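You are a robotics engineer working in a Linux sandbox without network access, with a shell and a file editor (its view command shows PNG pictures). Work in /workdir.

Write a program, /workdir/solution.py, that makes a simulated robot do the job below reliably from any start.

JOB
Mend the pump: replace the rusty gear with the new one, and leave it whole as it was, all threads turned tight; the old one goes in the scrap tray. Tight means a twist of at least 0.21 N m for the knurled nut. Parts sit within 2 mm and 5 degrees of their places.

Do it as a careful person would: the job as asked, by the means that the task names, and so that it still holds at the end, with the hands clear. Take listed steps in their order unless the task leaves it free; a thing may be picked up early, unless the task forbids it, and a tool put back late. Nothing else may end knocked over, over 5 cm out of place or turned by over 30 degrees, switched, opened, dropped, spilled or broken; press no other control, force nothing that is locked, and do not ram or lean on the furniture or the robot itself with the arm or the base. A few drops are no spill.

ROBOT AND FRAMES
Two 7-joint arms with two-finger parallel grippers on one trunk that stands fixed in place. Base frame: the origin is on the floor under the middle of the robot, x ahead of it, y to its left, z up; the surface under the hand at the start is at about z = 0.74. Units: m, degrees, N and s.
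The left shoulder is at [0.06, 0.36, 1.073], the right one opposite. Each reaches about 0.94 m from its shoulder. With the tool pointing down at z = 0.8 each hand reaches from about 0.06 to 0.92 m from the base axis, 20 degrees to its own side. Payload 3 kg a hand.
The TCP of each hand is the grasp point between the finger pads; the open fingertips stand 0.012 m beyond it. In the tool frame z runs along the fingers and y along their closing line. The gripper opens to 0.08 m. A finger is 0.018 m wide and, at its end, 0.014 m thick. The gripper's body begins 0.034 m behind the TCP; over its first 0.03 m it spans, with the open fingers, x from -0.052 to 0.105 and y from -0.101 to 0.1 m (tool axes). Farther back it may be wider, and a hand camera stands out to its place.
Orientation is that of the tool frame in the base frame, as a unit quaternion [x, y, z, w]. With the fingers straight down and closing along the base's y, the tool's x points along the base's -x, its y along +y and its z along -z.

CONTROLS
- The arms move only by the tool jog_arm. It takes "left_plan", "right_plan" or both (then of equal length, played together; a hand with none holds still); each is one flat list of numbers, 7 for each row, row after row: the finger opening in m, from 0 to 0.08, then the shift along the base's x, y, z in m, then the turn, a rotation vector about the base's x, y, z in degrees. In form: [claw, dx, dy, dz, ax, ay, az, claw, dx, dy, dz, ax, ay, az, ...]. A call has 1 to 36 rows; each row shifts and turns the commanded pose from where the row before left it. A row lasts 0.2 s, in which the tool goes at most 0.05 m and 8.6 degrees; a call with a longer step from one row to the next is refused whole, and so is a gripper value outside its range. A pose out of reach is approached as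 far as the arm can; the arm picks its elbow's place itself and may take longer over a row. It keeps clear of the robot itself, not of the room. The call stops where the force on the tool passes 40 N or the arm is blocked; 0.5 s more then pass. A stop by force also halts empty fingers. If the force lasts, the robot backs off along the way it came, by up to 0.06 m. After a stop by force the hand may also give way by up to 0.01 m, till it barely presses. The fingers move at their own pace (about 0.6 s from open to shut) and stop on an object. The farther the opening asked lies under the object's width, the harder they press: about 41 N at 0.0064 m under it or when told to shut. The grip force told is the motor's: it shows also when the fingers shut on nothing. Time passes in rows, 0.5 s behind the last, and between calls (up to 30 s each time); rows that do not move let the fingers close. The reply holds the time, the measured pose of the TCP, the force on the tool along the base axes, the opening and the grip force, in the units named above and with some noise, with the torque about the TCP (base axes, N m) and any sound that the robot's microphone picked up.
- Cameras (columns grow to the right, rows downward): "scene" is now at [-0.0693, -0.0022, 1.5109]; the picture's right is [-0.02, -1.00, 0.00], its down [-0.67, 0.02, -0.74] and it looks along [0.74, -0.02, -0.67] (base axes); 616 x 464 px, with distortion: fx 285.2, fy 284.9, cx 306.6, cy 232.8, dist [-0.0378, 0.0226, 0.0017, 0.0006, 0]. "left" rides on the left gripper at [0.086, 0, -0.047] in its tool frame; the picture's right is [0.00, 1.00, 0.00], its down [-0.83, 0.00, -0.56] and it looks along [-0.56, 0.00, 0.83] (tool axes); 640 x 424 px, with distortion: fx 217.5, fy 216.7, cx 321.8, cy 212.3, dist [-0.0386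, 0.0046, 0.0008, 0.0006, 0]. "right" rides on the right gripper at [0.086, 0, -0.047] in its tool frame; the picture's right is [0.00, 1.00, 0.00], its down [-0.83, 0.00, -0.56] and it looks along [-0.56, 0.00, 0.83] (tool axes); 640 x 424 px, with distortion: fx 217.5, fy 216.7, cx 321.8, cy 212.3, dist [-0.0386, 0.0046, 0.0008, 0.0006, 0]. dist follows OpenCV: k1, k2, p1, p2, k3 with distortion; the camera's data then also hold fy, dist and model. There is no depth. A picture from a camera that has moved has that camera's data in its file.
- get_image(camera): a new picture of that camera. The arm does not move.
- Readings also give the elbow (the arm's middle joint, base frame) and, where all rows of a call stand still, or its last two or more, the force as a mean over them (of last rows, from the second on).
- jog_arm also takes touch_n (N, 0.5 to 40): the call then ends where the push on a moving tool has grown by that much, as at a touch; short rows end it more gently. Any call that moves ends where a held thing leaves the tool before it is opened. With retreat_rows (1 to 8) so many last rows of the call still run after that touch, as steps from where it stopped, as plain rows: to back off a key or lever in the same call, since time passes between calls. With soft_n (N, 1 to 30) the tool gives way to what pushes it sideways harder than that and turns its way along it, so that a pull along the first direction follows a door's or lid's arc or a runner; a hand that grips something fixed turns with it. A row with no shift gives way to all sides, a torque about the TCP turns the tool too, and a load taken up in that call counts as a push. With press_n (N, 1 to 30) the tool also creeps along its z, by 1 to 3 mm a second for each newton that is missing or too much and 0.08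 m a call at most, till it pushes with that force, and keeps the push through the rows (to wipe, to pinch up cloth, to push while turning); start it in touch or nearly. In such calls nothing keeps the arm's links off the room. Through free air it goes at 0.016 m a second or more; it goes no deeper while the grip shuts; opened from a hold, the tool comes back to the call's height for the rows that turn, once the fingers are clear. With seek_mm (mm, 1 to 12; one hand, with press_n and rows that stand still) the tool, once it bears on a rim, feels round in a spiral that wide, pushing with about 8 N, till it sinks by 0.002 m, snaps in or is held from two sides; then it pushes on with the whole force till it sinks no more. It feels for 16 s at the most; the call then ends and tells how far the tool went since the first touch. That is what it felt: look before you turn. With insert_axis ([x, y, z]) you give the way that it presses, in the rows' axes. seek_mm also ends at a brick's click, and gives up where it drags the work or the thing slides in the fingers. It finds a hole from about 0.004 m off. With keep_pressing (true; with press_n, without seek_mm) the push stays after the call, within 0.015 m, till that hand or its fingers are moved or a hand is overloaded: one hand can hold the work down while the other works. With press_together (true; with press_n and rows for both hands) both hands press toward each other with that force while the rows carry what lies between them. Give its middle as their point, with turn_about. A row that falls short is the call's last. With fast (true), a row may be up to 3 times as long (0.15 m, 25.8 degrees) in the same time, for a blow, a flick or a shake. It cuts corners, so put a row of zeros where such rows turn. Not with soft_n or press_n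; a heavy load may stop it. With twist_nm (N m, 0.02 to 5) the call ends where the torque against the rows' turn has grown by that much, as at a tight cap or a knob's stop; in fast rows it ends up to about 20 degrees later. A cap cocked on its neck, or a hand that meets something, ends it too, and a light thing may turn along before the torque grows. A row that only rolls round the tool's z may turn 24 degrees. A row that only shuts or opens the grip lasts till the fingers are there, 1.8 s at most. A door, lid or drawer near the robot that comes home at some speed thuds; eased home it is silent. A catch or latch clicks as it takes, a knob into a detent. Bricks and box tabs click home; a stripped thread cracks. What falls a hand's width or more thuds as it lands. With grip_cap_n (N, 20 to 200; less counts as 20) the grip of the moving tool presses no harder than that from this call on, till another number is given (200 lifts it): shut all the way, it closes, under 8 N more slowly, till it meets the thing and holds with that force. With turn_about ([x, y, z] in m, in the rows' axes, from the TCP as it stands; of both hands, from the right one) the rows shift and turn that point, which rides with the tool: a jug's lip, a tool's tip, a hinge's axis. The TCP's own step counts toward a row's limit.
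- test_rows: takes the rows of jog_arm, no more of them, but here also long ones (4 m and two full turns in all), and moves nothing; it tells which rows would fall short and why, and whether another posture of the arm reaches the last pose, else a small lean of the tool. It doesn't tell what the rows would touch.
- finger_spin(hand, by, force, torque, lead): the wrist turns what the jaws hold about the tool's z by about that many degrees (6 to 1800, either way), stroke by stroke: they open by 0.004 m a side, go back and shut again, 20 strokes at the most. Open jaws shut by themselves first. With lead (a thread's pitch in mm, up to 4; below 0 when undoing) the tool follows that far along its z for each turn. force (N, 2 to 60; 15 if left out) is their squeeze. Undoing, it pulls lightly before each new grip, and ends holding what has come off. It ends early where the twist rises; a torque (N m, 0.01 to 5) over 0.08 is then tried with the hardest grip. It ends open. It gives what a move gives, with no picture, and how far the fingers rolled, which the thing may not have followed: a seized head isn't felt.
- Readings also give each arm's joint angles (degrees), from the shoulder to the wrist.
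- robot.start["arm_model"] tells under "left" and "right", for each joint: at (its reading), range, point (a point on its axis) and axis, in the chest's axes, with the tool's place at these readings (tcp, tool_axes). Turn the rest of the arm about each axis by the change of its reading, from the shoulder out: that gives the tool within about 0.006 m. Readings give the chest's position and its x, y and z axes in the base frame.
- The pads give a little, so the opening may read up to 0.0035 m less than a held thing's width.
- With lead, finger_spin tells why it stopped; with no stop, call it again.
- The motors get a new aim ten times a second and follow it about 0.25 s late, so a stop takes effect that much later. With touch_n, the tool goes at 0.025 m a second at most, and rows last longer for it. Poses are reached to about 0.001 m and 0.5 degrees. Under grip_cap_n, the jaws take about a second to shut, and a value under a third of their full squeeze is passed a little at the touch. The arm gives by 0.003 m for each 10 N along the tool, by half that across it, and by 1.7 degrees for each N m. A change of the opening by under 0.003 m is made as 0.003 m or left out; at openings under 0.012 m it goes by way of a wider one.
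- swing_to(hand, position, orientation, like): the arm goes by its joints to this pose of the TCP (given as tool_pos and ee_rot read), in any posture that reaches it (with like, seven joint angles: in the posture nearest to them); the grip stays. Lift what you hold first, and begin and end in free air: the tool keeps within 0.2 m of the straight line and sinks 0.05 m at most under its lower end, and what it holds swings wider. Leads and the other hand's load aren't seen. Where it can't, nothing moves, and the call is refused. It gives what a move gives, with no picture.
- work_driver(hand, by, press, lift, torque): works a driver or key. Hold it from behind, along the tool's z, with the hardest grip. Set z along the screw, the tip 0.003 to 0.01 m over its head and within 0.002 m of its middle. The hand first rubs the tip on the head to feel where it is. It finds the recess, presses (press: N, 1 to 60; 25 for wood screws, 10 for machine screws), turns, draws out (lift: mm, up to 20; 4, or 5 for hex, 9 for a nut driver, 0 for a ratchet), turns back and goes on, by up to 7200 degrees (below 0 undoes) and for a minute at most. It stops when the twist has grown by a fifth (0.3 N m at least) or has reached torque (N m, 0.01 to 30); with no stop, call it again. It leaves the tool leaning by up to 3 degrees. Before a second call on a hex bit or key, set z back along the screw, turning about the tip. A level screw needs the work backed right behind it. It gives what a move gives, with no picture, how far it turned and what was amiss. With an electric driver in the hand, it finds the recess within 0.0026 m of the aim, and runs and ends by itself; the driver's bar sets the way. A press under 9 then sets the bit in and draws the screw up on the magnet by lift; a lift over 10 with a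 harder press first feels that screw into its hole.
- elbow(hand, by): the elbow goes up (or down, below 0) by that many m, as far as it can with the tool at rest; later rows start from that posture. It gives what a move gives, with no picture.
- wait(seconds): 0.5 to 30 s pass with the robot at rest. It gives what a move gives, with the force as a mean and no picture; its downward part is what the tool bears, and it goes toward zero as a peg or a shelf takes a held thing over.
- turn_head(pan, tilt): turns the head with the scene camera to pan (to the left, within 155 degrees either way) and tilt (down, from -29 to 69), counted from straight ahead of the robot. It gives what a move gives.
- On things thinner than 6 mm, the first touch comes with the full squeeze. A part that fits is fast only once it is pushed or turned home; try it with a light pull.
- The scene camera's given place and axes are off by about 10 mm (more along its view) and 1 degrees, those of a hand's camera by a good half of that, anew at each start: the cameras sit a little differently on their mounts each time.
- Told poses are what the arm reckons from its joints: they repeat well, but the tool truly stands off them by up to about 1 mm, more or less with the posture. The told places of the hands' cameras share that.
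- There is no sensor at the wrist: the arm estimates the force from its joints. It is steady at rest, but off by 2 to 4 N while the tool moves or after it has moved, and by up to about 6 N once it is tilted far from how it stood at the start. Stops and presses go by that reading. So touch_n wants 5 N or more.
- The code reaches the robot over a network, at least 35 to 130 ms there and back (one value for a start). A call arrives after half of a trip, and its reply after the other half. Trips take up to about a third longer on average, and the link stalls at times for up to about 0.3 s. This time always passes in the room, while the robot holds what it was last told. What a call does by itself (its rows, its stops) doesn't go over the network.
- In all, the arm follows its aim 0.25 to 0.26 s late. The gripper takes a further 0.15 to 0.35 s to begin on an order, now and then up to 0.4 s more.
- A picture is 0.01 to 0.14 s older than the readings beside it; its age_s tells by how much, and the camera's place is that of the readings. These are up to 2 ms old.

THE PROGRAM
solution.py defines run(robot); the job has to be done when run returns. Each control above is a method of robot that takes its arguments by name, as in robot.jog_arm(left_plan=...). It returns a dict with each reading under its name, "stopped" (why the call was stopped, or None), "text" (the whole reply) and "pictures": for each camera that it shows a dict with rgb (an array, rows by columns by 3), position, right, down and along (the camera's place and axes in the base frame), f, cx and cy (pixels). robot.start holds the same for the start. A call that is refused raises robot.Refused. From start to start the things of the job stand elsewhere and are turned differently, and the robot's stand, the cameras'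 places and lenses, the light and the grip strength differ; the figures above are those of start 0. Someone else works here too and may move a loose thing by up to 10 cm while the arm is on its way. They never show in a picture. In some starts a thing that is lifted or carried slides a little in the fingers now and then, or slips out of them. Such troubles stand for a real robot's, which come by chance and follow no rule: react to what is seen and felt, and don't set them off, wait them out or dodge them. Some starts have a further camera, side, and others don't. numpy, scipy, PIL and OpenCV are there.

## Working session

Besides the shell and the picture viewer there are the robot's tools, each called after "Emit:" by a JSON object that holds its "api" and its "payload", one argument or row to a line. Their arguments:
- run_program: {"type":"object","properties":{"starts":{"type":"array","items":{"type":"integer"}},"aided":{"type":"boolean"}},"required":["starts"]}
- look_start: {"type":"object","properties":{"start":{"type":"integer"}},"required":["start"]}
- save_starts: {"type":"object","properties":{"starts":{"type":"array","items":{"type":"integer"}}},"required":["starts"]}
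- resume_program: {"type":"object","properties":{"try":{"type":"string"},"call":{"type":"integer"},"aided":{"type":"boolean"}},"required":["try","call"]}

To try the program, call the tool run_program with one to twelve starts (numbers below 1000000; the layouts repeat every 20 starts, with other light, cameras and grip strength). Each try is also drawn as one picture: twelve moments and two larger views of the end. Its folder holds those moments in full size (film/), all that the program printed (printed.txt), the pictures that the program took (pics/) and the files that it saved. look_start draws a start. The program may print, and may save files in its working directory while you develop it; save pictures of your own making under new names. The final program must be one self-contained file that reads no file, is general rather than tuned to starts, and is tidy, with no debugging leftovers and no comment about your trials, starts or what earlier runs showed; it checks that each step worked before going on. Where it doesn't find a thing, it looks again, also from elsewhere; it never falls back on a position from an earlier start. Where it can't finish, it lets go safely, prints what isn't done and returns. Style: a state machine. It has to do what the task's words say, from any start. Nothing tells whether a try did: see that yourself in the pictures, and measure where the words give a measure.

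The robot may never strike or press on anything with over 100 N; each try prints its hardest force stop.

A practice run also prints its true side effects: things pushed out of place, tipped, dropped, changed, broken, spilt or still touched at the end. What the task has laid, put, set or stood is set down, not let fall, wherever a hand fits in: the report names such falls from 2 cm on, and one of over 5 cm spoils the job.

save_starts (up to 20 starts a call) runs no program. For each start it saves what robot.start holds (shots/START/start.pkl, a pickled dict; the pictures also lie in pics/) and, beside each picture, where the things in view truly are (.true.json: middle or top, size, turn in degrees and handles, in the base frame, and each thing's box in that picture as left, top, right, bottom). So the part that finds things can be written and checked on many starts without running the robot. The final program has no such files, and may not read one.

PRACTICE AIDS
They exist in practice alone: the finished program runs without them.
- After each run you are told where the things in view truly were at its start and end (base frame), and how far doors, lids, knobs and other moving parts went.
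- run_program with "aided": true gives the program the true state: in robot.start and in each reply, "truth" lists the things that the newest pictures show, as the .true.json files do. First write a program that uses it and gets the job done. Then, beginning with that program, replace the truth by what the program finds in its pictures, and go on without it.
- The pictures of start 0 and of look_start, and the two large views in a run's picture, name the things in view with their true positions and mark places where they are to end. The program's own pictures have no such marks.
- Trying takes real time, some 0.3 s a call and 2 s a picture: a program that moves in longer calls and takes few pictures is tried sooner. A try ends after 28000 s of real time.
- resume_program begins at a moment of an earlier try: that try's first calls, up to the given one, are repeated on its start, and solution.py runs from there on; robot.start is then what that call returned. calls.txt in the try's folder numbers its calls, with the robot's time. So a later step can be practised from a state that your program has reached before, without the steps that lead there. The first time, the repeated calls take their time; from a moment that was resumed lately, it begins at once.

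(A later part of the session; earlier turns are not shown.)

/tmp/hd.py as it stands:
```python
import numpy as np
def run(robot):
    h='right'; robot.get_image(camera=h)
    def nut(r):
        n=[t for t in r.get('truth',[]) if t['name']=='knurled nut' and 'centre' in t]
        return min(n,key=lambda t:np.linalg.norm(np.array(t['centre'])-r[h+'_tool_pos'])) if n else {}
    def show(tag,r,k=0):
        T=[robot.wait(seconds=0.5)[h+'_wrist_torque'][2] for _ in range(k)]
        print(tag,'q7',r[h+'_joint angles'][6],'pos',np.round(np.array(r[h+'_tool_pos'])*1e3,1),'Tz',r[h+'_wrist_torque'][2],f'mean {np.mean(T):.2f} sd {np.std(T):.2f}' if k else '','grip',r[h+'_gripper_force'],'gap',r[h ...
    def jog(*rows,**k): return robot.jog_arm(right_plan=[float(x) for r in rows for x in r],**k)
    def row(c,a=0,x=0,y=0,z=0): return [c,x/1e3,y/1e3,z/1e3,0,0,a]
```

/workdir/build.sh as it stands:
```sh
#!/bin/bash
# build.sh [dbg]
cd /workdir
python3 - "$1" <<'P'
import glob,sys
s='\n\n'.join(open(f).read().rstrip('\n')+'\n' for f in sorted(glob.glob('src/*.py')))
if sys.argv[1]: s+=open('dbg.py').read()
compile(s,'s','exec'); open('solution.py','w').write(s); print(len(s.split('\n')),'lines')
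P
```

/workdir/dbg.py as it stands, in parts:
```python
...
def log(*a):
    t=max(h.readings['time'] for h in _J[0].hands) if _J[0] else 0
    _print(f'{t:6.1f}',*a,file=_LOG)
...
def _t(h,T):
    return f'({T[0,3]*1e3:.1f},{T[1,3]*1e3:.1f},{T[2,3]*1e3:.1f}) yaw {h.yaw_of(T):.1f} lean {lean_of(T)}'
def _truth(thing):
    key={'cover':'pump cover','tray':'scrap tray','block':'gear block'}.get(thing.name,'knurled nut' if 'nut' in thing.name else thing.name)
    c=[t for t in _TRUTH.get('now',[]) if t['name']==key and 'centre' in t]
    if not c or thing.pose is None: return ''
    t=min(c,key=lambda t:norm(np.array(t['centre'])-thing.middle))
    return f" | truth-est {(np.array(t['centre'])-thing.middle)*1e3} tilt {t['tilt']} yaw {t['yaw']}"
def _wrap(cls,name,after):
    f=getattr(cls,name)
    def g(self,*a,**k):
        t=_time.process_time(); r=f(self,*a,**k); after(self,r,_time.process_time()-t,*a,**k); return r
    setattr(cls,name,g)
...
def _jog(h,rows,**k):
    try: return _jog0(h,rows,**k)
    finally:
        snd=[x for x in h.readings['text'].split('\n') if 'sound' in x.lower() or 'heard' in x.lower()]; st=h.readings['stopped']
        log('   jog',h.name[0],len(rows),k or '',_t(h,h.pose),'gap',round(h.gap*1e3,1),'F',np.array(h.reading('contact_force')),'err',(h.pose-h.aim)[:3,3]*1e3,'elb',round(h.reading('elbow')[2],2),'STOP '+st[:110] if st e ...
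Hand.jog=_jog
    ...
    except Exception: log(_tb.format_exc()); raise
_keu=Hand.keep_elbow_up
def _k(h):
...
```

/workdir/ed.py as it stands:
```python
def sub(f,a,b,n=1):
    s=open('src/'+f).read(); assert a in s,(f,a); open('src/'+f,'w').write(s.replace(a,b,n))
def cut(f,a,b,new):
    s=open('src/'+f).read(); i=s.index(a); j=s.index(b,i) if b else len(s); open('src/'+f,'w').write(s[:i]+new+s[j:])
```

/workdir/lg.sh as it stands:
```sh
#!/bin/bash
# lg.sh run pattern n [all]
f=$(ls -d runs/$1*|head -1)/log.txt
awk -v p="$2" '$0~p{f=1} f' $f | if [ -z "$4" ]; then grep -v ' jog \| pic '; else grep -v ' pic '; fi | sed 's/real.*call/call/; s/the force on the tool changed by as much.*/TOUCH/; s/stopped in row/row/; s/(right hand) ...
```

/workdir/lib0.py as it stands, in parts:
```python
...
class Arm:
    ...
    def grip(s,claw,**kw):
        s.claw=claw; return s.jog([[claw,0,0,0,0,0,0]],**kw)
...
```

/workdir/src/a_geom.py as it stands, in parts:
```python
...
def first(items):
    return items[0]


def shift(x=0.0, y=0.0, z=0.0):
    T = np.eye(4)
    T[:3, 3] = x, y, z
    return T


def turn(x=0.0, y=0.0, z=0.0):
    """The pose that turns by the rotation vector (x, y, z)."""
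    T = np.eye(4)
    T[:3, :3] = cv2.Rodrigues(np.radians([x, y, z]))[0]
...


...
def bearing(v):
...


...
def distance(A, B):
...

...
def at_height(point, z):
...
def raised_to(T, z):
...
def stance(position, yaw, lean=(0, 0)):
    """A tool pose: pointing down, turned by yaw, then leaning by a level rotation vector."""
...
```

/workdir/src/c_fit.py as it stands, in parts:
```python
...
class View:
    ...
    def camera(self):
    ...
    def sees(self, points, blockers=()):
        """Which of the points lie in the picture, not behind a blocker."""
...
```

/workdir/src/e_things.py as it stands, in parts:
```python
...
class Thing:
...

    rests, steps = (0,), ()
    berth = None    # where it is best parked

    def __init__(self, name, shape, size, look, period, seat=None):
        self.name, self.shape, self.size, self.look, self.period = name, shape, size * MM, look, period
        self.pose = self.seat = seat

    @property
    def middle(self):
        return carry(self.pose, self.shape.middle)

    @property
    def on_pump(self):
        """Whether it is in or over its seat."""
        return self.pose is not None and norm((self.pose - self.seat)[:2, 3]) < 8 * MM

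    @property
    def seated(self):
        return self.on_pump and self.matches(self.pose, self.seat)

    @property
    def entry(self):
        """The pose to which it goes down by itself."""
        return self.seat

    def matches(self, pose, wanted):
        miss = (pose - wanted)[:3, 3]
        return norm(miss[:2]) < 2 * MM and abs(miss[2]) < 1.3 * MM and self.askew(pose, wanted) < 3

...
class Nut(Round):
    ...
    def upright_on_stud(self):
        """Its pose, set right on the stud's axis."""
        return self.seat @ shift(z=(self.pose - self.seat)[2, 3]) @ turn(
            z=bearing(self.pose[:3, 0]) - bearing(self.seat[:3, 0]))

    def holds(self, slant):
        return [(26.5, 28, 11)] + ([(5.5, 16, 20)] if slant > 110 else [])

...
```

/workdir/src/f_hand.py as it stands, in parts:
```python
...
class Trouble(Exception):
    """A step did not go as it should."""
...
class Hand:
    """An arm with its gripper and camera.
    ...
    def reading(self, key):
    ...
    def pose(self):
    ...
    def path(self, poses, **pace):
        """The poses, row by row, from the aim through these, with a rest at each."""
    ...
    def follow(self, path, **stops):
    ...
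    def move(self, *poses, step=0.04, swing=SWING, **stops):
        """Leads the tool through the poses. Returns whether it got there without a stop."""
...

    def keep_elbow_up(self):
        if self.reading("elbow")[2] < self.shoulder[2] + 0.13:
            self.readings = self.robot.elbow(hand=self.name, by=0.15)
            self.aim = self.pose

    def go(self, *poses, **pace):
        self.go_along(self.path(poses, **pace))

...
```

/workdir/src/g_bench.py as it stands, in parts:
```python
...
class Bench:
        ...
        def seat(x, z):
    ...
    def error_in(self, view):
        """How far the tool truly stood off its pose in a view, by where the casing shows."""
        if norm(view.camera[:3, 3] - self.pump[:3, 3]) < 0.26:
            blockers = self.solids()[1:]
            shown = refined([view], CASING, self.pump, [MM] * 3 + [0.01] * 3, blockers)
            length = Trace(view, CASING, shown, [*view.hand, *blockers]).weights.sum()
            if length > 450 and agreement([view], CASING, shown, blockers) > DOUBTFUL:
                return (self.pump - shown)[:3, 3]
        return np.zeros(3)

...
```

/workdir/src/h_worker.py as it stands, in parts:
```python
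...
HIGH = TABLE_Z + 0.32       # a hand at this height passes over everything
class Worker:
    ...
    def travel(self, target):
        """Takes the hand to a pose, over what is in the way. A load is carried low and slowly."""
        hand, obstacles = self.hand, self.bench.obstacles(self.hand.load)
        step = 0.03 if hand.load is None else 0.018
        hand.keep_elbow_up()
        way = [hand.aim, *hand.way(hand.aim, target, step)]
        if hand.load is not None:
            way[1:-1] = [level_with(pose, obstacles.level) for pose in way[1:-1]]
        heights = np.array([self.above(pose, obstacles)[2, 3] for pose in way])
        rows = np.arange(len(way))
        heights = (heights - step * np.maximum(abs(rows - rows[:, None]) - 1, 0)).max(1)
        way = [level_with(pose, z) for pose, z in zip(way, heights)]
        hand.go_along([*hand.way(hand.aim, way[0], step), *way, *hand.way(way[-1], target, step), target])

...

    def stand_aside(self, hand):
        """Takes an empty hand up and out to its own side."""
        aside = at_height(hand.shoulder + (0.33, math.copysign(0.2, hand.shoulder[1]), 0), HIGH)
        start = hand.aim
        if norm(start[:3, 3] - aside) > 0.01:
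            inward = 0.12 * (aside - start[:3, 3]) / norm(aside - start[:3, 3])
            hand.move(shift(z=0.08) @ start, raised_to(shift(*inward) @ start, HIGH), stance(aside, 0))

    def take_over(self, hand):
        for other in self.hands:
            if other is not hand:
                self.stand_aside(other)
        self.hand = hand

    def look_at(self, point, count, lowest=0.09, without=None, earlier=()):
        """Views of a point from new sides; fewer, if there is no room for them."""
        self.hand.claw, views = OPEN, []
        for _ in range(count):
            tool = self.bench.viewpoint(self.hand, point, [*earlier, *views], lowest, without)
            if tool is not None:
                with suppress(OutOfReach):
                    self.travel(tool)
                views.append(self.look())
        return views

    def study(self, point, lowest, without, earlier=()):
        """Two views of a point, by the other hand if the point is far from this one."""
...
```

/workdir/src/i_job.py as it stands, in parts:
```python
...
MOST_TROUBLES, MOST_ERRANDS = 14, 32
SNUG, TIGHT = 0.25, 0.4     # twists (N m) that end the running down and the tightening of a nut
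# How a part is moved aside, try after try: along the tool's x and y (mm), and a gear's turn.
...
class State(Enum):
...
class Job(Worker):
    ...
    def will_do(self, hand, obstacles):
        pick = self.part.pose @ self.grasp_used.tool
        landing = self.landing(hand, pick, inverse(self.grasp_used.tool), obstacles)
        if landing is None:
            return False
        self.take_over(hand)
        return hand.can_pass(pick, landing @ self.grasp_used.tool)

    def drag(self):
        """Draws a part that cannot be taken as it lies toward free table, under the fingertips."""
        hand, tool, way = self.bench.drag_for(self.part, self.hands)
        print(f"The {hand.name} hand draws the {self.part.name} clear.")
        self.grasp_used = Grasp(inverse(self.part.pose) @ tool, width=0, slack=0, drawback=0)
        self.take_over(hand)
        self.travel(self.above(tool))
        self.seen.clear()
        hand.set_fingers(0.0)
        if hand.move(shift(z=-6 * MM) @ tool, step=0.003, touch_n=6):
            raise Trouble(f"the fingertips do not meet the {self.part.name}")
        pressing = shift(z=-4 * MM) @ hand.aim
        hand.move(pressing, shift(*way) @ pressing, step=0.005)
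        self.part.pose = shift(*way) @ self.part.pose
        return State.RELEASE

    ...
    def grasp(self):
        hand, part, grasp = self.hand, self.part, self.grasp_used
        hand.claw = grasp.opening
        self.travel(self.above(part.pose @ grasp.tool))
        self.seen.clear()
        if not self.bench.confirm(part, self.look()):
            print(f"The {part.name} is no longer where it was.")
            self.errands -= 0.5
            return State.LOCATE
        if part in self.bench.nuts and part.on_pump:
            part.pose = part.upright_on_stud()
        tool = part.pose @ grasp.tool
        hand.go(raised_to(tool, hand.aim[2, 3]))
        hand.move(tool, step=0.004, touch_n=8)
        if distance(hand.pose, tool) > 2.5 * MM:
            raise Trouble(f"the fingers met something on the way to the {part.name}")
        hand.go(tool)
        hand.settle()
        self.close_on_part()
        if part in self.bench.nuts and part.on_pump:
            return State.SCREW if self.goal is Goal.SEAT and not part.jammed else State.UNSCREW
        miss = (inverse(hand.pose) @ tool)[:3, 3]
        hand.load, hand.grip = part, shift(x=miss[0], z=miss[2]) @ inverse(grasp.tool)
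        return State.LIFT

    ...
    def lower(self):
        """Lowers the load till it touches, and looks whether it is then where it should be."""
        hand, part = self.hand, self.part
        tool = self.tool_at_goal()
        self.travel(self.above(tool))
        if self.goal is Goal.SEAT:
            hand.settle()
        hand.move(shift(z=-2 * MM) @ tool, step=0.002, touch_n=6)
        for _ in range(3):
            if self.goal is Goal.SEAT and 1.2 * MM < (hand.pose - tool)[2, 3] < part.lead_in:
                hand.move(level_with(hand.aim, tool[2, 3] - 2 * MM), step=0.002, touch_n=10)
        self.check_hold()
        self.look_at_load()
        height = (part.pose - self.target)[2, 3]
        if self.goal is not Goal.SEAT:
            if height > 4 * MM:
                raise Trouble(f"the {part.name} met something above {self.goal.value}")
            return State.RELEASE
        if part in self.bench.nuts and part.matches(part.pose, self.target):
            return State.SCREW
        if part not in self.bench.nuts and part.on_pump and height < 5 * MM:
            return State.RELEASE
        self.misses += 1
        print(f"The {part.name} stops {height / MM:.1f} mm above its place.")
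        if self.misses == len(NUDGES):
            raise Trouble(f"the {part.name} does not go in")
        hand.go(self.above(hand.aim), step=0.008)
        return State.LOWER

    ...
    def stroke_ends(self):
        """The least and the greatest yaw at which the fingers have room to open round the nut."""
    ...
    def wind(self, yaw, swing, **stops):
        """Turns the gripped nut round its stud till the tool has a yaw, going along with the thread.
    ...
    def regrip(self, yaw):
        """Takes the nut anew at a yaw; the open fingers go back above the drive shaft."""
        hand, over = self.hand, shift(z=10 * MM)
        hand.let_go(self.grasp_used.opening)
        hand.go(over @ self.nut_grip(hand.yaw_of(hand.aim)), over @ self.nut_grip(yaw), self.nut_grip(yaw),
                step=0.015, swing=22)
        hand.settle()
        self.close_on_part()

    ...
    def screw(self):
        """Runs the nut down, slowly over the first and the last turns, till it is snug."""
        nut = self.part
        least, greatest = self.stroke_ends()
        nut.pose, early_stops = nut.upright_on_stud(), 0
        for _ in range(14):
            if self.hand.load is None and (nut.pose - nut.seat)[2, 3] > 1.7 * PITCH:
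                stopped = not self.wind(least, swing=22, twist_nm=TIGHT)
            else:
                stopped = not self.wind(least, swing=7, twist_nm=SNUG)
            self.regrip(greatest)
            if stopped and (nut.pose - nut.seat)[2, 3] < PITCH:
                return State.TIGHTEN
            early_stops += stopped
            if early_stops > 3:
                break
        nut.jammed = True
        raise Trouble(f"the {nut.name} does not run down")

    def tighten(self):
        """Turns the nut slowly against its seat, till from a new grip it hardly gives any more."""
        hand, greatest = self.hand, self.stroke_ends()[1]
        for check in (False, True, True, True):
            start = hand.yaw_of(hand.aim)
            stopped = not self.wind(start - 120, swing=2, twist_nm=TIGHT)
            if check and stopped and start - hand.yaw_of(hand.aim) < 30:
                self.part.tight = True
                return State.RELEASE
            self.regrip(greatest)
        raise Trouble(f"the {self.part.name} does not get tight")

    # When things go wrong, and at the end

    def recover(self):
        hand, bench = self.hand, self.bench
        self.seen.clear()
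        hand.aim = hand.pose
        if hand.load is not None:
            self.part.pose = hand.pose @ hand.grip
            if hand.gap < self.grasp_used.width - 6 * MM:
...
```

```bash
cd /workdir; cat /tmp/hd.py > solution.py; cat >> solution.py <<'P'
    z=[843.6]
    def to(zz,a,x=0,y=0):
        jog(row(0.039)); jog(*[row(0.039,a/8,z=(zz-z[0])/8,x=x/8,y=y/8)]*8); z[0]=zz; return jog(row(0.0275),row(0))
    to(839.5,-40)
    for zz,x in ((845,0),(843,0),(842,0),(841,0),(840,0),(839,0),(838,0),(836.5,0),(840,1.2),(840,-1.2)):
        r=jog(*[row(0,8)]*6); a=nut(r).get('yaw')
        to(zz,32,x,x); 
        r=jog(*[row(0,-2)]*30,twist_nm=0.25); b=nut(r).get('yaw'),bool(r['stopped']); q=r[h+'_joint angles'][6]
        r=jog(*[row(0,-2)]*25)
        show(f'z {zz} x {x} loosened to {a}, snug {b}',r)
        to(839.5,r[h+'_joint angles'][6]+136,-x,-x)
P
```

```text
(no output)
```

Emit:
{"api": "resume_program", "payload": {
  "try": "021_start14",
  "call": 435,
  "aided": true
}}

```text
start 14: the program ran to its end; ended at 1219 s after 94 calls; force stops 0; side effects: gp nut1 is still touched; picture: runs/026_start14/film.png
truly, at the start (base frame, m): drive gear middle [0.73, -0.131, 0.798], turned -90.0 degrees; new gear middle [0.718, -0.348, 0.767], turned -40.0 degrees; wear plate middle [0.73, -0.15, 0.798], turned -90.0 degrees; pump cover middle [0.73, -0.15, 0.813], turned -90.0 degrees; knurled nut middle [0.73, -0.092, 0.832], turned -90.0 degrees; knurled nut middle [0.73, -0.208, 0.832], turned -90.0 degrees; scrap top [0.78, 0.15, 0.744], turned -90.0 degrees; scrap tray middle [0.78, 0.15, 0.755], turned -90.0 degrees
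truly, at the end (base frame, m): drive gear middle [0.73, -0.131, 0.799], turned -90.0 degrees; wear plate middle [0.73, -0.15, 0.798], turned -90.0 degrees; pump cover middle [0.73, -0.15, 0.813], turned -90.0 degrees; knurled nut middle [0.583, -0.452, 0.756], turned -124.0 degrees; knurled nut middle [0.73, -0.208, 0.832], turned 169.0 degrees; rusty gear middle [0.763, 0.119, 0.771], turned 165.0 degrees; scrap top [0.78, 0.15, 0.744], turned -90.0 degrees; gear block middle [0.79, -0.39, 0.752], turned -90.0 degrees; gear pump leaflet middle [0.998, -0.244, 0.873], turned -101.0 degrees; scrap tray middle [0.78, 0.15, 0.755], turned -90.0 degrees
z 845 x 0 loosened to -122.0, snug (-166.0, True) q7 -118.7 pos [ 730.1 -207.9  845. ] Tz 0.3  grip 42.4 gap 0.0272 nut -175.0 
z 843 x 0 loosened to -128.0, snug (-165.0, True) q7 -123.9 pos [ 729.6 -207.9  842.7] Tz 0.22  grip 39.1 gap 0.0272 nut -176.0 
z 842 x 0 loosened to -127.0, snug (-169.0, True) q7 -119.8 pos [ 729.4 -207.8  841.5] Tz 0.52  grip 42.5 gap 0.0279 nut 171.0 
z 841 x 0 loosened to -142.0, snug (-169.0, True) q7 -133.2 pos [ 729.  -207.8  840.3] Tz 0.55  grip 42.2 gap 0.0279 nut 171.0 
z 840 x 0 loosened to -141.0, snug (-168.0, True) q7 -135.9 pos [ 728.6 -208.1  838.7] Tz 0.71  grip 41.8 gap 0.0275 nut 159.0 
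z 839 x 0 loosened to -154.0, snug (-176.0, True) q7 -138.9 pos [ 728.  -208.1  837.7] Tz 0.61  grip 41.5 gap 0.0279 nut 159.0 
z 838 x 0 loosened to -155.0, snug (-174.0, True) q7 -141.7 pos [ 727.7 -208.2  836.8] Tz 0.52  grip 42.1 gap 0.0279 nut 158.0 
z 836.5 x 0 loosened to -154.0, snug (-172.0, True) q7 -142.7 pos [ 724.2 -208.9  836.2] Tz 0.63  grip 41.9 gap 0.0275 nut 161.0 
z 840 x 1.2 loosened to -155.0, snug (177.0, True) q7 -132.6 pos [ 727.2 -207.8  839.7] Tz 0.88  grip 41.5 gap 0.0279 nut 159.0 
z 840 x -1.2 loosened to -155.0, snug (-174.0, True) q7 -144.5 pos [ 721.3 -209.6  838.9] Tz 0.56  grip 42.4 gap 0.0272 nut 169.0
```

```bash
cd /workdir; for r in 12 15 16; do echo "#### $r"; ./lg.sh 021_start$r 'FIND_PUMP' 1000 | grep ' pump (' | cut -c1-50;  ./lg.sh 021_start$r 'takes the wear plate to its seat' 22 | grep -v '==\|elbow\|can_pass' | sed 's/grip change.*\] (/(/; s/ 0\.[0-9]*@[0-9]*//g' | cut -c1-190; done; echo "#### 13"; ./lg.sh 021_start13 'FIND_PUMP' 1000 | grep ' pump (' | cut -c1-50; ./lg.sh 021_start13 'Trouble in LIFT' 34 | grep -v '==\|elbow\|can_pass' | sed 's/ 0\.[0-9]*@[0-9]*//g' | cut -c1-190;  echo "#### 2";./lg.sh 021_start2 'takes the new gear to its seat' 24 | grep -v '==\|elbow\|can_pass' | sed 's/ 0\.[0-9]*@[0-9]*//g' | cut -c1-190
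```

```text
#### 12
 55.5 pump (630.2,-99.8,739.9) tilt 0.0 yaw 90.2 (
 730.3 >> The right hand takes the wear plate to its seat.
 733.5 confirm wear plate True (482.7,-8.0,739.9) tilt 0.0 yaw 89.9 | truth-est [ 0.3 -0. -0. ] tilt 0 yaw -90.0
 749.6 anchor [0.2 0.1 0. ]
 749.6 load wear plate (630.7,-99.5,851.0) tilt 0.5 yaw 90.2 | truth-est [ 0.4 0.5 -0.1] tilt 0 yaw -90.0 target-miss [ 0.4 0.3 57. ]
 757.3 anchor [ 0. -0. 0.5]
 757.3 load wear plate (630.7,-99.8,836.5) tilt 0.5 yaw 90.2 | truth-est [ 0.4 -0.2 -0.6] tilt 0 yaw -90.0 target-miss [ 0.4 0. 42.6]
 757.3 >> The wear plate stops 42.6 mm above its place.
 764.3 anchor [ 0. -0.1 -0.3]
 764.3 load wear plate (630.3,-100.0,835.9) tilt 0.4 yaw 90.3 | truth-est [-0.3 -0. -1. ] tilt 1 yaw -90.0 target-miss [ 0.1 -0.2 42. ]
 764.3 >> The wear plate stops 42.0 mm above its place.
 775.6 anchor [ 0.3 -0.1 0.3]
 775.6 load wear plate (630.2,-100.2,794.5) tilt 0.2 yaw 90.2 | truth-est [-0.2 0.2 0.4] tilt 0 yaw -90.0 target-miss [-0.1 -0.4 0.5]
 784.3 anchor [-0. 0.3 -0.4]
 789.4 anchor [-0.2 -0.1 0.4]
#### 15
 56.1 pump (630.2,-50.0,739.9) tilt 0.0 yaw 90.0 (
 681.0 >> The right hand takes the wear plate to its seat.
 684.9 anchor [0.2 0.3 0.1]
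 684.9 confirm wear plate True (483.5,40.7,739.9) tilt 0.0 yaw 89.7 | truth-est [-0.5 -0.7 0. ] tilt 0 yaw -90.0
 700.0 anchor [-0. -0.5 0.3]
 700.0 load wear plate (630.3,-50.8,853.3) tilt 0.3 yaw 90.2 | truth-est [-0.3 -0.2 -0.4] tilt 0 yaw -90.0 target-miss [ 0.2 -0.8 59.4]
 706.0 anchor [-0. 0.1 0.1]
 706.0 load wear plate (630.4,-49.9,836.2) tilt 0.3 yaw 90.2 | truth-est [-0.4 -0.2 -0.3] tilt 0 yaw -90.0 target-miss [ 0.3 0.1 42.3]
 706.0 >> The wear plate stops 42.3 mm above its place.
 720.1 anchor [ 0. -0. 0.2]
 720.1 load wear plate (630.3,-50.2,795.0) tilt 0.3 yaw 89.7 | truth-est [-0.3 0.2 -1.1] tilt 0 yaw -90.0 target-miss [ 0.2 -0.2 1.2]
 728.6 anchor [ 0.1 0.5 -0.1]
 732.8 anchor [ 0.1 -0.2 0.3]
 732.8 identify wear plate 0.88 near [630.3 -50.2 799.1] (630.3,-49.8,794.0) tilt 0.7 yaw 89.7 0.1s | truth-est [-0.3 -0.2 -0.1] tilt 0 yaw -90.0 seat-miss [0.2 0.2 0.1]
#### 16
 56.2 pump (630.1,-100.9,739.9) tilt 0.0 yaw 89.7 
 731.6 >> The right hand takes the wear plate to its seat.
 735.4 anchor [-0.3 1.4 -1.4]
 735.4 confirm wear plate True (481.8,-9.0,739.9) tilt 0.0 yaw 90.4 | truth-est [ 0.2 0. -0. ] tilt 0 yaw -90.0
 751.0 anchor [ 0. -1.3 0.5]
 751.0 load wear plate (630.3,-102.9,851.4) tilt 0.3 yaw 89.7 | truth-est [-0.3 0.8 -0.5] tilt 0 yaw -90.0 target-miss [ 0.2 -2. 57.5]
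 756.6 anchor [ 0.2 -0.1 0.2]
 756.6 load wear plate (630.4,-100.2,834.8) tilt 0.5 yaw 89.3 | truth-est [-0.4 0.3 0.1] tilt 1 yaw -90.0 target-miss [ 0.3 0.6 40.9]
 756.6 >> The wear plate stops 40.9 mm above its place.
 766.9 anchor [-0.1 0. -0.3]
 766.9 load wear plate (630.6,-100.9,811.6) tilt 0.3 yaw 89.8 | truth-est [-0.6 0.9 0.3] tilt 0 yaw -90.0 target-miss [ 0.4 -0.1 17.7]
 766.9 >> The wear plate stops 17.7 mm above its place.
 783.6 anchor [0.1 0.1 0.2]
 783.6 load wear plate (630.3,-101.1,797.9) tilt 0.2 yaw 89.7 | truth-est [-0.3 1.1 -4. ] tilt 0 yaw -90.0 target-miss [ 0.2 -0.3 3.9]
 792.0 anchor [ 0. -0.4 0.3]
#### 13
 58.7 pump (680.3,0.5,739.5) tilt 0.0 yaw 89.8 ('r
 810.6 >> Trouble in LIFT: the right hand row 7 the held thing left the tool; the commanded pose is now the measured one
 822.2 anchor [ 0.1 0.2 -0. ]
 822.2 identify cover 0.69 near [532.5 -87.9 749.8] (530.6,-88.0,738.9) tilt 0.1 yaw 87.9 0.1s | truth-est [-0.6 -1. 1.8] tilt 0 yaw -92.0 
 822.2 >> The right hand takes the cover to its seat.
 826.1 anchor [ 0.2 -0.2 0.3]
 826.1 confirm cover True (530.3,-88.3,739.5) tilt 0.0 yaw 88.1 | truth-est [-0.3 -0.7 1.2] tilt 0 yaw -92.0
 842.4 anchor [-0.3 0.1 0.3]
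 842.4 load cover grip change [ 0. -0. 0.] [0. 0. 0.] (679.0,1.2,851.3) tilt 0.0 yaw 89.8 | truth-est [-0. -0.2 1.4] tilt 0 yaw -90.0 target-miss [-1.3 0.7 49.8]
 849.1 anchor [-0. -0.1 0.2]
 849.1 load cover grip change [-0. 0. 0.] [-0. 0. 0.] (680.6,0.5,835.6) tilt 0.1 yaw 89.8 | truth-est [-0.6 -0.5 1.1] tilt 0 yaw -90.0 target-miss [ 0.3 0. 34.1]
 849.1 >> The cover stops 34.1 mm above its place.
 858.5 anchor [-0.1 0.4 0.1]
 858.5 load cover grip change [-0.5 0.1 0.2] [ 0. -0.8 0.2] (680.7,0.8,835.4) tilt 0.9 yaw 89.6 | truth-est [ 0.3 -0.7 1.2] tilt 0 yaw -90.0 target-miss [ 0.4 0.4 34. ]
 858.5 >> The cover stops 34.0 mm above its place.
 870.0 anchor [-0.1 -0.4 0.1]
 870.0 load cover grip change [0. 0. 0.] [0. 0. 0.] (679.8,-0.2,822.8) tilt 0.1 yaw 90.0 | truth-est [ 0.2 -0.8 0.9] tilt 0 yaw -90.0 target-miss [-0.4 -0.7 21.3]
 870.0 >> The cover stops 21.3 mm above its place.
 880.4 anchor [ 0.2 0.1 -0.2]
 880.4 load cover grip change [0. 0. 0.] [-0. -0. 0.] (680.8,1.9,836.7) tilt 0.1 yaw 89.5 | truth-est [ 0.2 -0.9 1. ] tilt 0 yaw -90.0 target-miss [ 0.5 1.5 35.2]
 880.4 >> The cover stops 35.2 mm above its place.
#### 2
 682.7 >> The right hand takes the new gear to its seat.
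 686.9 anchor [ 0.2 0.3 -0.2]
 686.9 confirm new gear True (571.6,-300.9,740.1) tilt 0.0 yaw 38.7 | truth-est [ 0.2 -1.3 -0.5] tilt 0 yaw 39.0
 701.8 anchor [ 0.9 -0.5 0.7]
 701.8 load new gear grip change [-0. -0. 0.] [ 0. -0. -0.] (631.2,-119.6,838.8) tilt 0.1 yaw 76.3 | truth-est [-0.1 -0.6 -1.2] tilt 0 yaw 76.0 target-miss [ 1.1 -0.8 79.7]
 701.8 teeth -89.71834910607835
 713.9 anchor [0.1 0. 0. ]
 713.9 load new gear grip change [0. 0. 0.] [ 0. -0. 0.] (630.2,-118.4,779.1) tilt 0.1 yaw 76.3 | truth-est [-1.1 -0.8 -0.5] tilt 0 yaw 75.0 target-miss [ 0.1 0.3 20. ]
 713.9 >> The new gear stops 20.0 mm above its place.
 729.6 anchor [ 0.1 0.1 -0.2]
 729.6 load new gear grip change [ 0. -0. 0.] [ 0. -0. 0.] (630.2,-118.8,779.2) tilt 0.1 yaw 76.3 | truth-est [-0.1 -1.4 -0.6] tilt 1 yaw 75.0 target-miss [ 0.2 -0. 20.1]
 729.6 >> The new gear stops 20.1 mm above its place.
 748.6 anchor [ 0.1 0.2 -0. ]
 748.6 load new gear grip change [-0. 0. 0.] [ 0. -0. 0.] (630.9,-118.0,759.6) tilt 0.1 yaw 75.8 | truth-est [-0.8 -1.3 0. ] tilt 0 yaw 74.0 target-miss [0.9 0.8 0.5]
 756.6 anchor [-0.4 -0.3 0.4]
 760.9 anchor [-0.2 0.1 -0.3]
```

```bash
cd /workdir; ./lg.sh 021_start14 'takes the rusty gear to the tray' 22 a | cut -c1-190;  echo; ./lg.sh 021_start19 'Trouble in CARRY' 100 a | grep -v 'can_pass\|elbow' | grep 'identify\|touch_n\|>>\|confirm\|DRAG' | cut -c1-200 | head -24
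```

```text
 522.6 >> The right hand takes the rusty gear to the tray.
 522.6 == GRASP rusty gear TRAY call 219
 529.1 jog r 25 (728.2,-168.1,853.5) yaw -59.7 lean [25.7 14.9] gap 30.3 F [-0.6 -0.3 0.9] err [-1.9 1.2 -0.1] elb 1.22 
 529.1 anchor [-0. -0.2 -0. ]
 529.1 confirm rusty gear True (730.0,-169.4,759.1) tilt 0.2 yaw -90.1 0.73@0 | truth-est [-0.1 -0.4 0.5] tilt 0 yaw -90.0
 530.3 jog r 2 (728.1,-168.2,853.9) yaw -60.1 lean [25.9 15. ] gap 30.3 F [-0.4 1.1 2. ] err [-2. 1.2 0.3] elb 1.22 
 533.7 jog r 14 {'touch_n': 8} (728.0,-167.8,810.3) yaw -60.1 lean [25.9 15. ] gap 30.3 F [ 0. -0.5 2.8] err [-2.1 1.6 -0.5] elb 1.19 
 533.7 >> Trouble in GRASP: the fingers met something on the way to the rusty gear
 533.7 == RECOVER rusty gear TRAY call 223
 533.7 == RELEASE rusty gear TRAY call 223
 534.4 jog r 1 (728.0,-167.9,810.5) yaw -60.1 lean [25.9 15. ] gap 30.3 F [ 0. -0.5 2.8] err [ 0. -0.1 0.2] elb 1.19 
 536.2 jog r 6 (727.8,-167.3,855.6) yaw -60.1 lean [25.9 15. ] gap 30.3 F [0.4 0.2 0. ] err [-0.2 0.5 0.4] elb 1.22 
 536.2 == LOCATE rusty gear TRAY call 225
 539.6 jog r 11 (729.8,-169.7,867.9) yaw -67.6 lean [0. 0.3] gap 79.9 F [ 0.2 -0.1 1.9] err [-0.3 -0.1 1.4] elb 1.26 
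 539.6 anchor [ 0. 0. -0.]
 544.6 jog r 21 (730.2,-169.4,867.4) yaw 34.9 lean [-0.2 0.2] gap 79.9 F [ 0.8 -1.4 1.2] err [0.1 0.2 0.9] elb 1.25 
 544.6 anchor [0.2 0.1 0.1]
 544.6 identify rusty gear 0.64 near [ 730.1 -169.6 786.5] (730.3,-169.4,759.2) tilt 0.3 yaw -89.9 0.64@0 0.2s | truth-est [-0.2 -0.4 0.4] tilt 0 yaw -90.0 seat-miss [-0.2 -0.2 0.2]
 551.1 jog r 26 (389.5,-559.8,1060.7) yaw 0.0 lean [ 0.2 -0.2] gap 79.9 F [ 1.4 -0.3 0.6] err [-0.5 0.3 0.7] elb 1.39 
 557.2 jog l 27 (780.7,149.9,836.1) yaw -9.6 lean [0.1 0.2] gap 79.9 F [2.3 1.2 1.4] err [-0. -0.3 1.1] elb 1.15 
 558.7 elbow left 1.1481 1.1862 [ 0. 1. -0.6]
 564.9 jog l 28 (743.2,161.3,835.4) yaw -163.8 lean [-0.1 -0.1] gap 79.9 F [ 1.5 -1.1 0. ] err [ 0.9 -0. 0.4] elb 1.21 

 728.9 >> Trouble in CARRY: the right hand row 11 the held thing left the tool; the commanded pose is now the measured one
 740.7 identify wear plate 0.83 near [ 667.9 -110.8 744.4] (655.4,-105.0,748.8) tilt 18.7 yaw 81.2 0.83@19 0.18@2 0.16@1 5.5s | truth-est [ 0.9 -0.2 0.3] tilt 19 yaw -99.0 
 740.7 == DRAG wear plate TABLE call 331
 740.7 >> The right hand draws the wear plate clear.
 759.5 jog r 21 {'touch_n': 6} (655.2,-104.2,774.8) yaw -41.5 lean [ 0.2 -0.1] gap 0.0 F [0.5 0.1 3.1] err [0. 0. 0.] elb 1.23 STOP row 19 TOUCH
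 779.4 identify wear plate 0.82 near [594. -81.5 752.7] (650.7,-104.8,746.5) tilt 12.0 yaw 85.1 0.82@12 0.04@3 0.02@5 2.5s | truth-est [ 0.1 0.7 -1.5] tilt 11 yaw -95.0 
 779.4 == DRAG wear plate TABLE call 343
 779.4 >> The right hand draws the wear plate clear.
 798.0 jog r 21 {'touch_n': 6} (648.7,-105.0,769.0) yaw -41.8 lean [-0.1 -0.1] gap 0.0 F [-0.8 -0.2 1.4] err [0. 0. 0.] elb 1.23 STOP row 20 TOUCH
 817.9 identify wear plate 0.83 near [594. -81.5 750.5] (644.9,-102.1,740.9) tilt 0.8 yaw 88.1 0.83@1 0.11@1 0.07@1 2.4s | truth-est [ 0.2 1.1 -1. ] tilt 0 yaw -92.0 
 817.9 == DRAG wear plate TABLE call 356
 817.9 >> The right hand draws the wear plate clear.
 835.9 jog r 12 {'touch_n': 6} (645.0,-101.8,761.4) yaw -41.4 lean [ 0. -0.] gap 0.0 F [ 0.4 -1.1 1.7] err [0. 0. 0.] elb 1.23 STOP row 10 TOUCH
 855.2 identify wear plate 0.87 near [594. -81.5 744.4] (598.3,-86.0,740.7) tilt 0.9 yaw -104.2 0.87@1 0.23@1 0.16@2 2.3s | truth-est [ 0.7 1. -0.8] tilt 0 yaw -104.0 
 855.2 >> The right hand takes the wear plate to its seat.
 863.7 confirm wear plate True (599.0,-84.8,740.3) tilt 0.0 yaw 75.8 0.87@0 | truth-est [-0. -0.2 -0.4] tilt 0 yaw -104.0
 867.5 jog r 9 {'touch_n': 8} (589.1,-125.9,754.5) yaw 75.9 lean [0. 0.2] gap 80.1 F [0.5 0. 1.4] err [-0.1 -2.3 0.6] elb 1.27 
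 892.0 jog r 34 {'touch_n': 6} (730.3,-191.3,809.0) yaw 90.7 lean [9. 0.1] gap 57.3 F [-0.6 -1.4 -4.8] err [0. 0. 0.] elb 1.24 STOP row 33 TOUCH
 904.9 identify wear plate 0.90 near [ 729.7 -149.4 799.2] (730.0,-149.2,794.5) tilt 0.3 yaw 90.6 0.90@0 0.1s | truth-est [ 0. -0.8 -0.6] tilt 0 yaw -90.0 seat-miss [-0. 0.3 0.2]
```

```bash
cd /workdir; cat > /tmp/e3.py <<'P'
from ed import *
# posture
cut('f_hand.py','    def keep_elbow_up(self):','    def go(self','''    @property
    def is_wound_up(self):
        """Whether the upper arm has rolled so far that joints may come to their ends."""
        return abs(self.reading("joint angles")[2]) > 60

    def unwind(self, tool):
        """Swings the arm to a pose in free air, in the posture that it had at first."""
        self.readings = self.robot.swing_to(
            hand=self.name, position=tool[:3, 3].tolist(),
            orientation=Rotation.from_matrix(tool[:3, :3]).as_quat().tolist(),
            like=[float(angle) for angle in self.robot.start[f"{self.name}_joint angles"]])
        self.aim = self.pose

''')
cut('h_worker.py','    def stand_aside(','    def take_over','''    def stand_aside(self, hand):
        """Takes an empty hand up and out to its own side, and unwinds the arm there."""
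        aside = at_height(hand.shoulder + (0.33, math.copysign(0.2, hand.shoulder[1]), 0), HIGH)
        start, tool = hand.aim, stance(aside, 0)
        if distance(start, tool) > 0.01:
            inward = 0.12 * (aside - start[:3, 3]) / distance(start, tool)
            hand.move(shift(z=0.08) @ start, raised_to(shift(*inward) @ start, HIGH), tool)
        if hand.is_wound_up or distance(hand.pose, tool) > 0.01:
            hand.unwind(tool)

''')
sub('h_worker.py','''        hand.keep_elbow_up()
''','''        if hand.load is None and hand.is_wound_up:
            self.stand_aside(hand)
''')
sub('h_worker.py','''        return views

    def study''','''        return [view for view in views if view.sees(point[None])[0]]

    def study''')
sub('i_job.py','''        self.take_over(hand)
        return hand.can_pass''','''        self.take_over(hand)
        return hand.can_pass''')
sub('h_worker.py','''            if other is not hand:
                self.stand_aside(other)''','''            if other is not hand or other.is_wound_up:
                self.stand_aside(other)''')
# anchor only over the pump
sub('g_bench.py','''if norm(view.camera[:3, 3] - self.pump[:3, 3]) < 0.26:''','''if norm((view.tool - self.pump)[:2, 3]) < 0.11 and distance(view.camera, self.pump) < 0.26:''')
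# nuts
sub('e_things.py','return [(26.5, 28, 11)]','return [(23.5, 28, 11)]')
sub('e_things.py','''        """Its pose, set right on the stud's axis."""
        return self.seat @ shift(z=(self.pose - self.seat)[2, 3]) @ turn(
            z=bearing(self.pose[:3, 0]) - bearing(self.seat[:3, 0]))''','''        """Its pose, set right on the stud's axis."""
        height = np.clip((self.pose - self.seat)[2, 3], 0, THREAD + 3 * MM)
        return self.seat @ shift(z=height) @ turn(z=bearing(self.pose[:3, 0]) - bearing(self.seat[:3, 0]))''')
sub('i_job.py','hand, over = self.hand, shift(z=10 * MM)','hand, over = self.hand, shift(z=14 * MM)')
sub('i_job.py','''        if part in self.bench.nuts and part.matches(part.pose, self.target):
            return State.SCREW''','''        if part in self.bench.nuts and part.matches(part.pose, self.target):
            part.pose = self.target
            return State.SCREW''')
sub('i_job.py','''twist_nm=TIGHT)
            else:''','''twist_nm=FIRM)
            else:''')
sub('i_job.py','if stopped and (nut.pose - nut.seat)[2, 3] < PITCH:','if stopped and (nut.pose - nut.seat)[2, 3] < 1.5 * PITCH:')
cut('i_job.py','    def tighten(self):','    # When things go wrong','''    def tighten(self):
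        """Turns the nut firmly against its seat, till twice running it hardly gives from a new grip."""
        hand, greatest, held = self.hand, self.stroke_ends()[1], 0
        for _ in range(8):
            self.wind(greatest - 60, swing=2, twist_nm=FIRM)
            self.regrip(greatest)
            held = 0 if self.wind(greatest - 20, swing=2, twist_nm=SNUG) else held + 1
            if held == 2:
                self.part.tight = True
                return State.RELEASE
            self.regrip(greatest)
        raise Trouble(f"the {self.part.name} does not get tight")

''')
sub('i_job.py','hand, greatest, held = self.hand, self.stroke_ends()[1], 0','greatest, held = self.stroke_ends()[1], 0')
sub('i_job.py','SNUG, TIGHT = 0.25, 0.4     # twists (N m) that end the running down and the tightening of a nut','SNUG, FIRM = 0.25, 0.5      # twists (N m) that end the running down and the tightening of a nut')
# grasp, drag
sub('i_job.py','''        hand.move(tool, step=0.004, touch_n=8)
        if distance(hand.pose, tool) > 2.5 * MM:''','''        if not hand.move(tool, step=0.004, touch_n=8) and distance(hand.pose, tool) > 2.5 * MM:''')
sub('i_job.py','''        pressing = shift(z=-4 * MM) @ hand.aim
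        hand.move(pressing, shift(*way) @ pressing, step=0.005)
''','''        pressing = hand.path([hand.aim] * 4 + [shift(*way) @ hand.aim], step=0.002)
        hand.follow(pressing, press_n=15)
        hand.aim = hand.pose
''')
s=open('dbg.py').read()
s=s[:s.index('_keu=Hand.keep_elbow_up')]+'''_wrap(Hand,'unwind',lambda h,r,dt,t:log('  unwind',h.name,_t(h,h.pose),h.reading('joint angles'),h.readings['stopped']))
_wrap(Job,'wind',lambda j,r,dt,*a,**k:log('  wound',r,'est z',round(j.part.pose[2,3]*1e3+16,1),'grip',j.hand.reading('gripper_force'),_truth(j.part)))
MOST_TROUBLES=5
'''
s=s.replace("""'elb',round(h.reading('elbow')[2],2),""","""'q',*[round(a) for a in h.reading('joint angles')],""")
open('dbg.py','w').write(s)
P
PYTHONPATH=. python3 /tmp/e3.py; ./build.sh dbg; grep -n "def eased" -A9 solution.py | head -12
```

```text
2219 lines
975:def eased(length):
976-    """The shares of a way, row by row, that is `length` rows long at full pace."""
977-    count = 1
978-    while True:
979-        pace = np.minimum(np.minimum(np.arange(count) + 1, count - np.arange(count)), 3) / 3
980-        if pace.sum() >= length:
981-            return np.cumsum(pace) / pace.sum()
982-        count += 1
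983-
984-
```

```bash
cd /workdir; python3 - <<'P'
from ed import *
sub('i_job.py','''        pressing = hand.path([hand.aim] * 4 + [shift(*way) @ hand.aim], step=0.002)
        hand.follow(pressing, press_n=15)
''','''        hand.move(hand.aim, hand.aim, shift(*way) @ hand.aim, step=0.003, press_n=15)
''')
P
./build.sh dbg
```

```text
2218 lines
```

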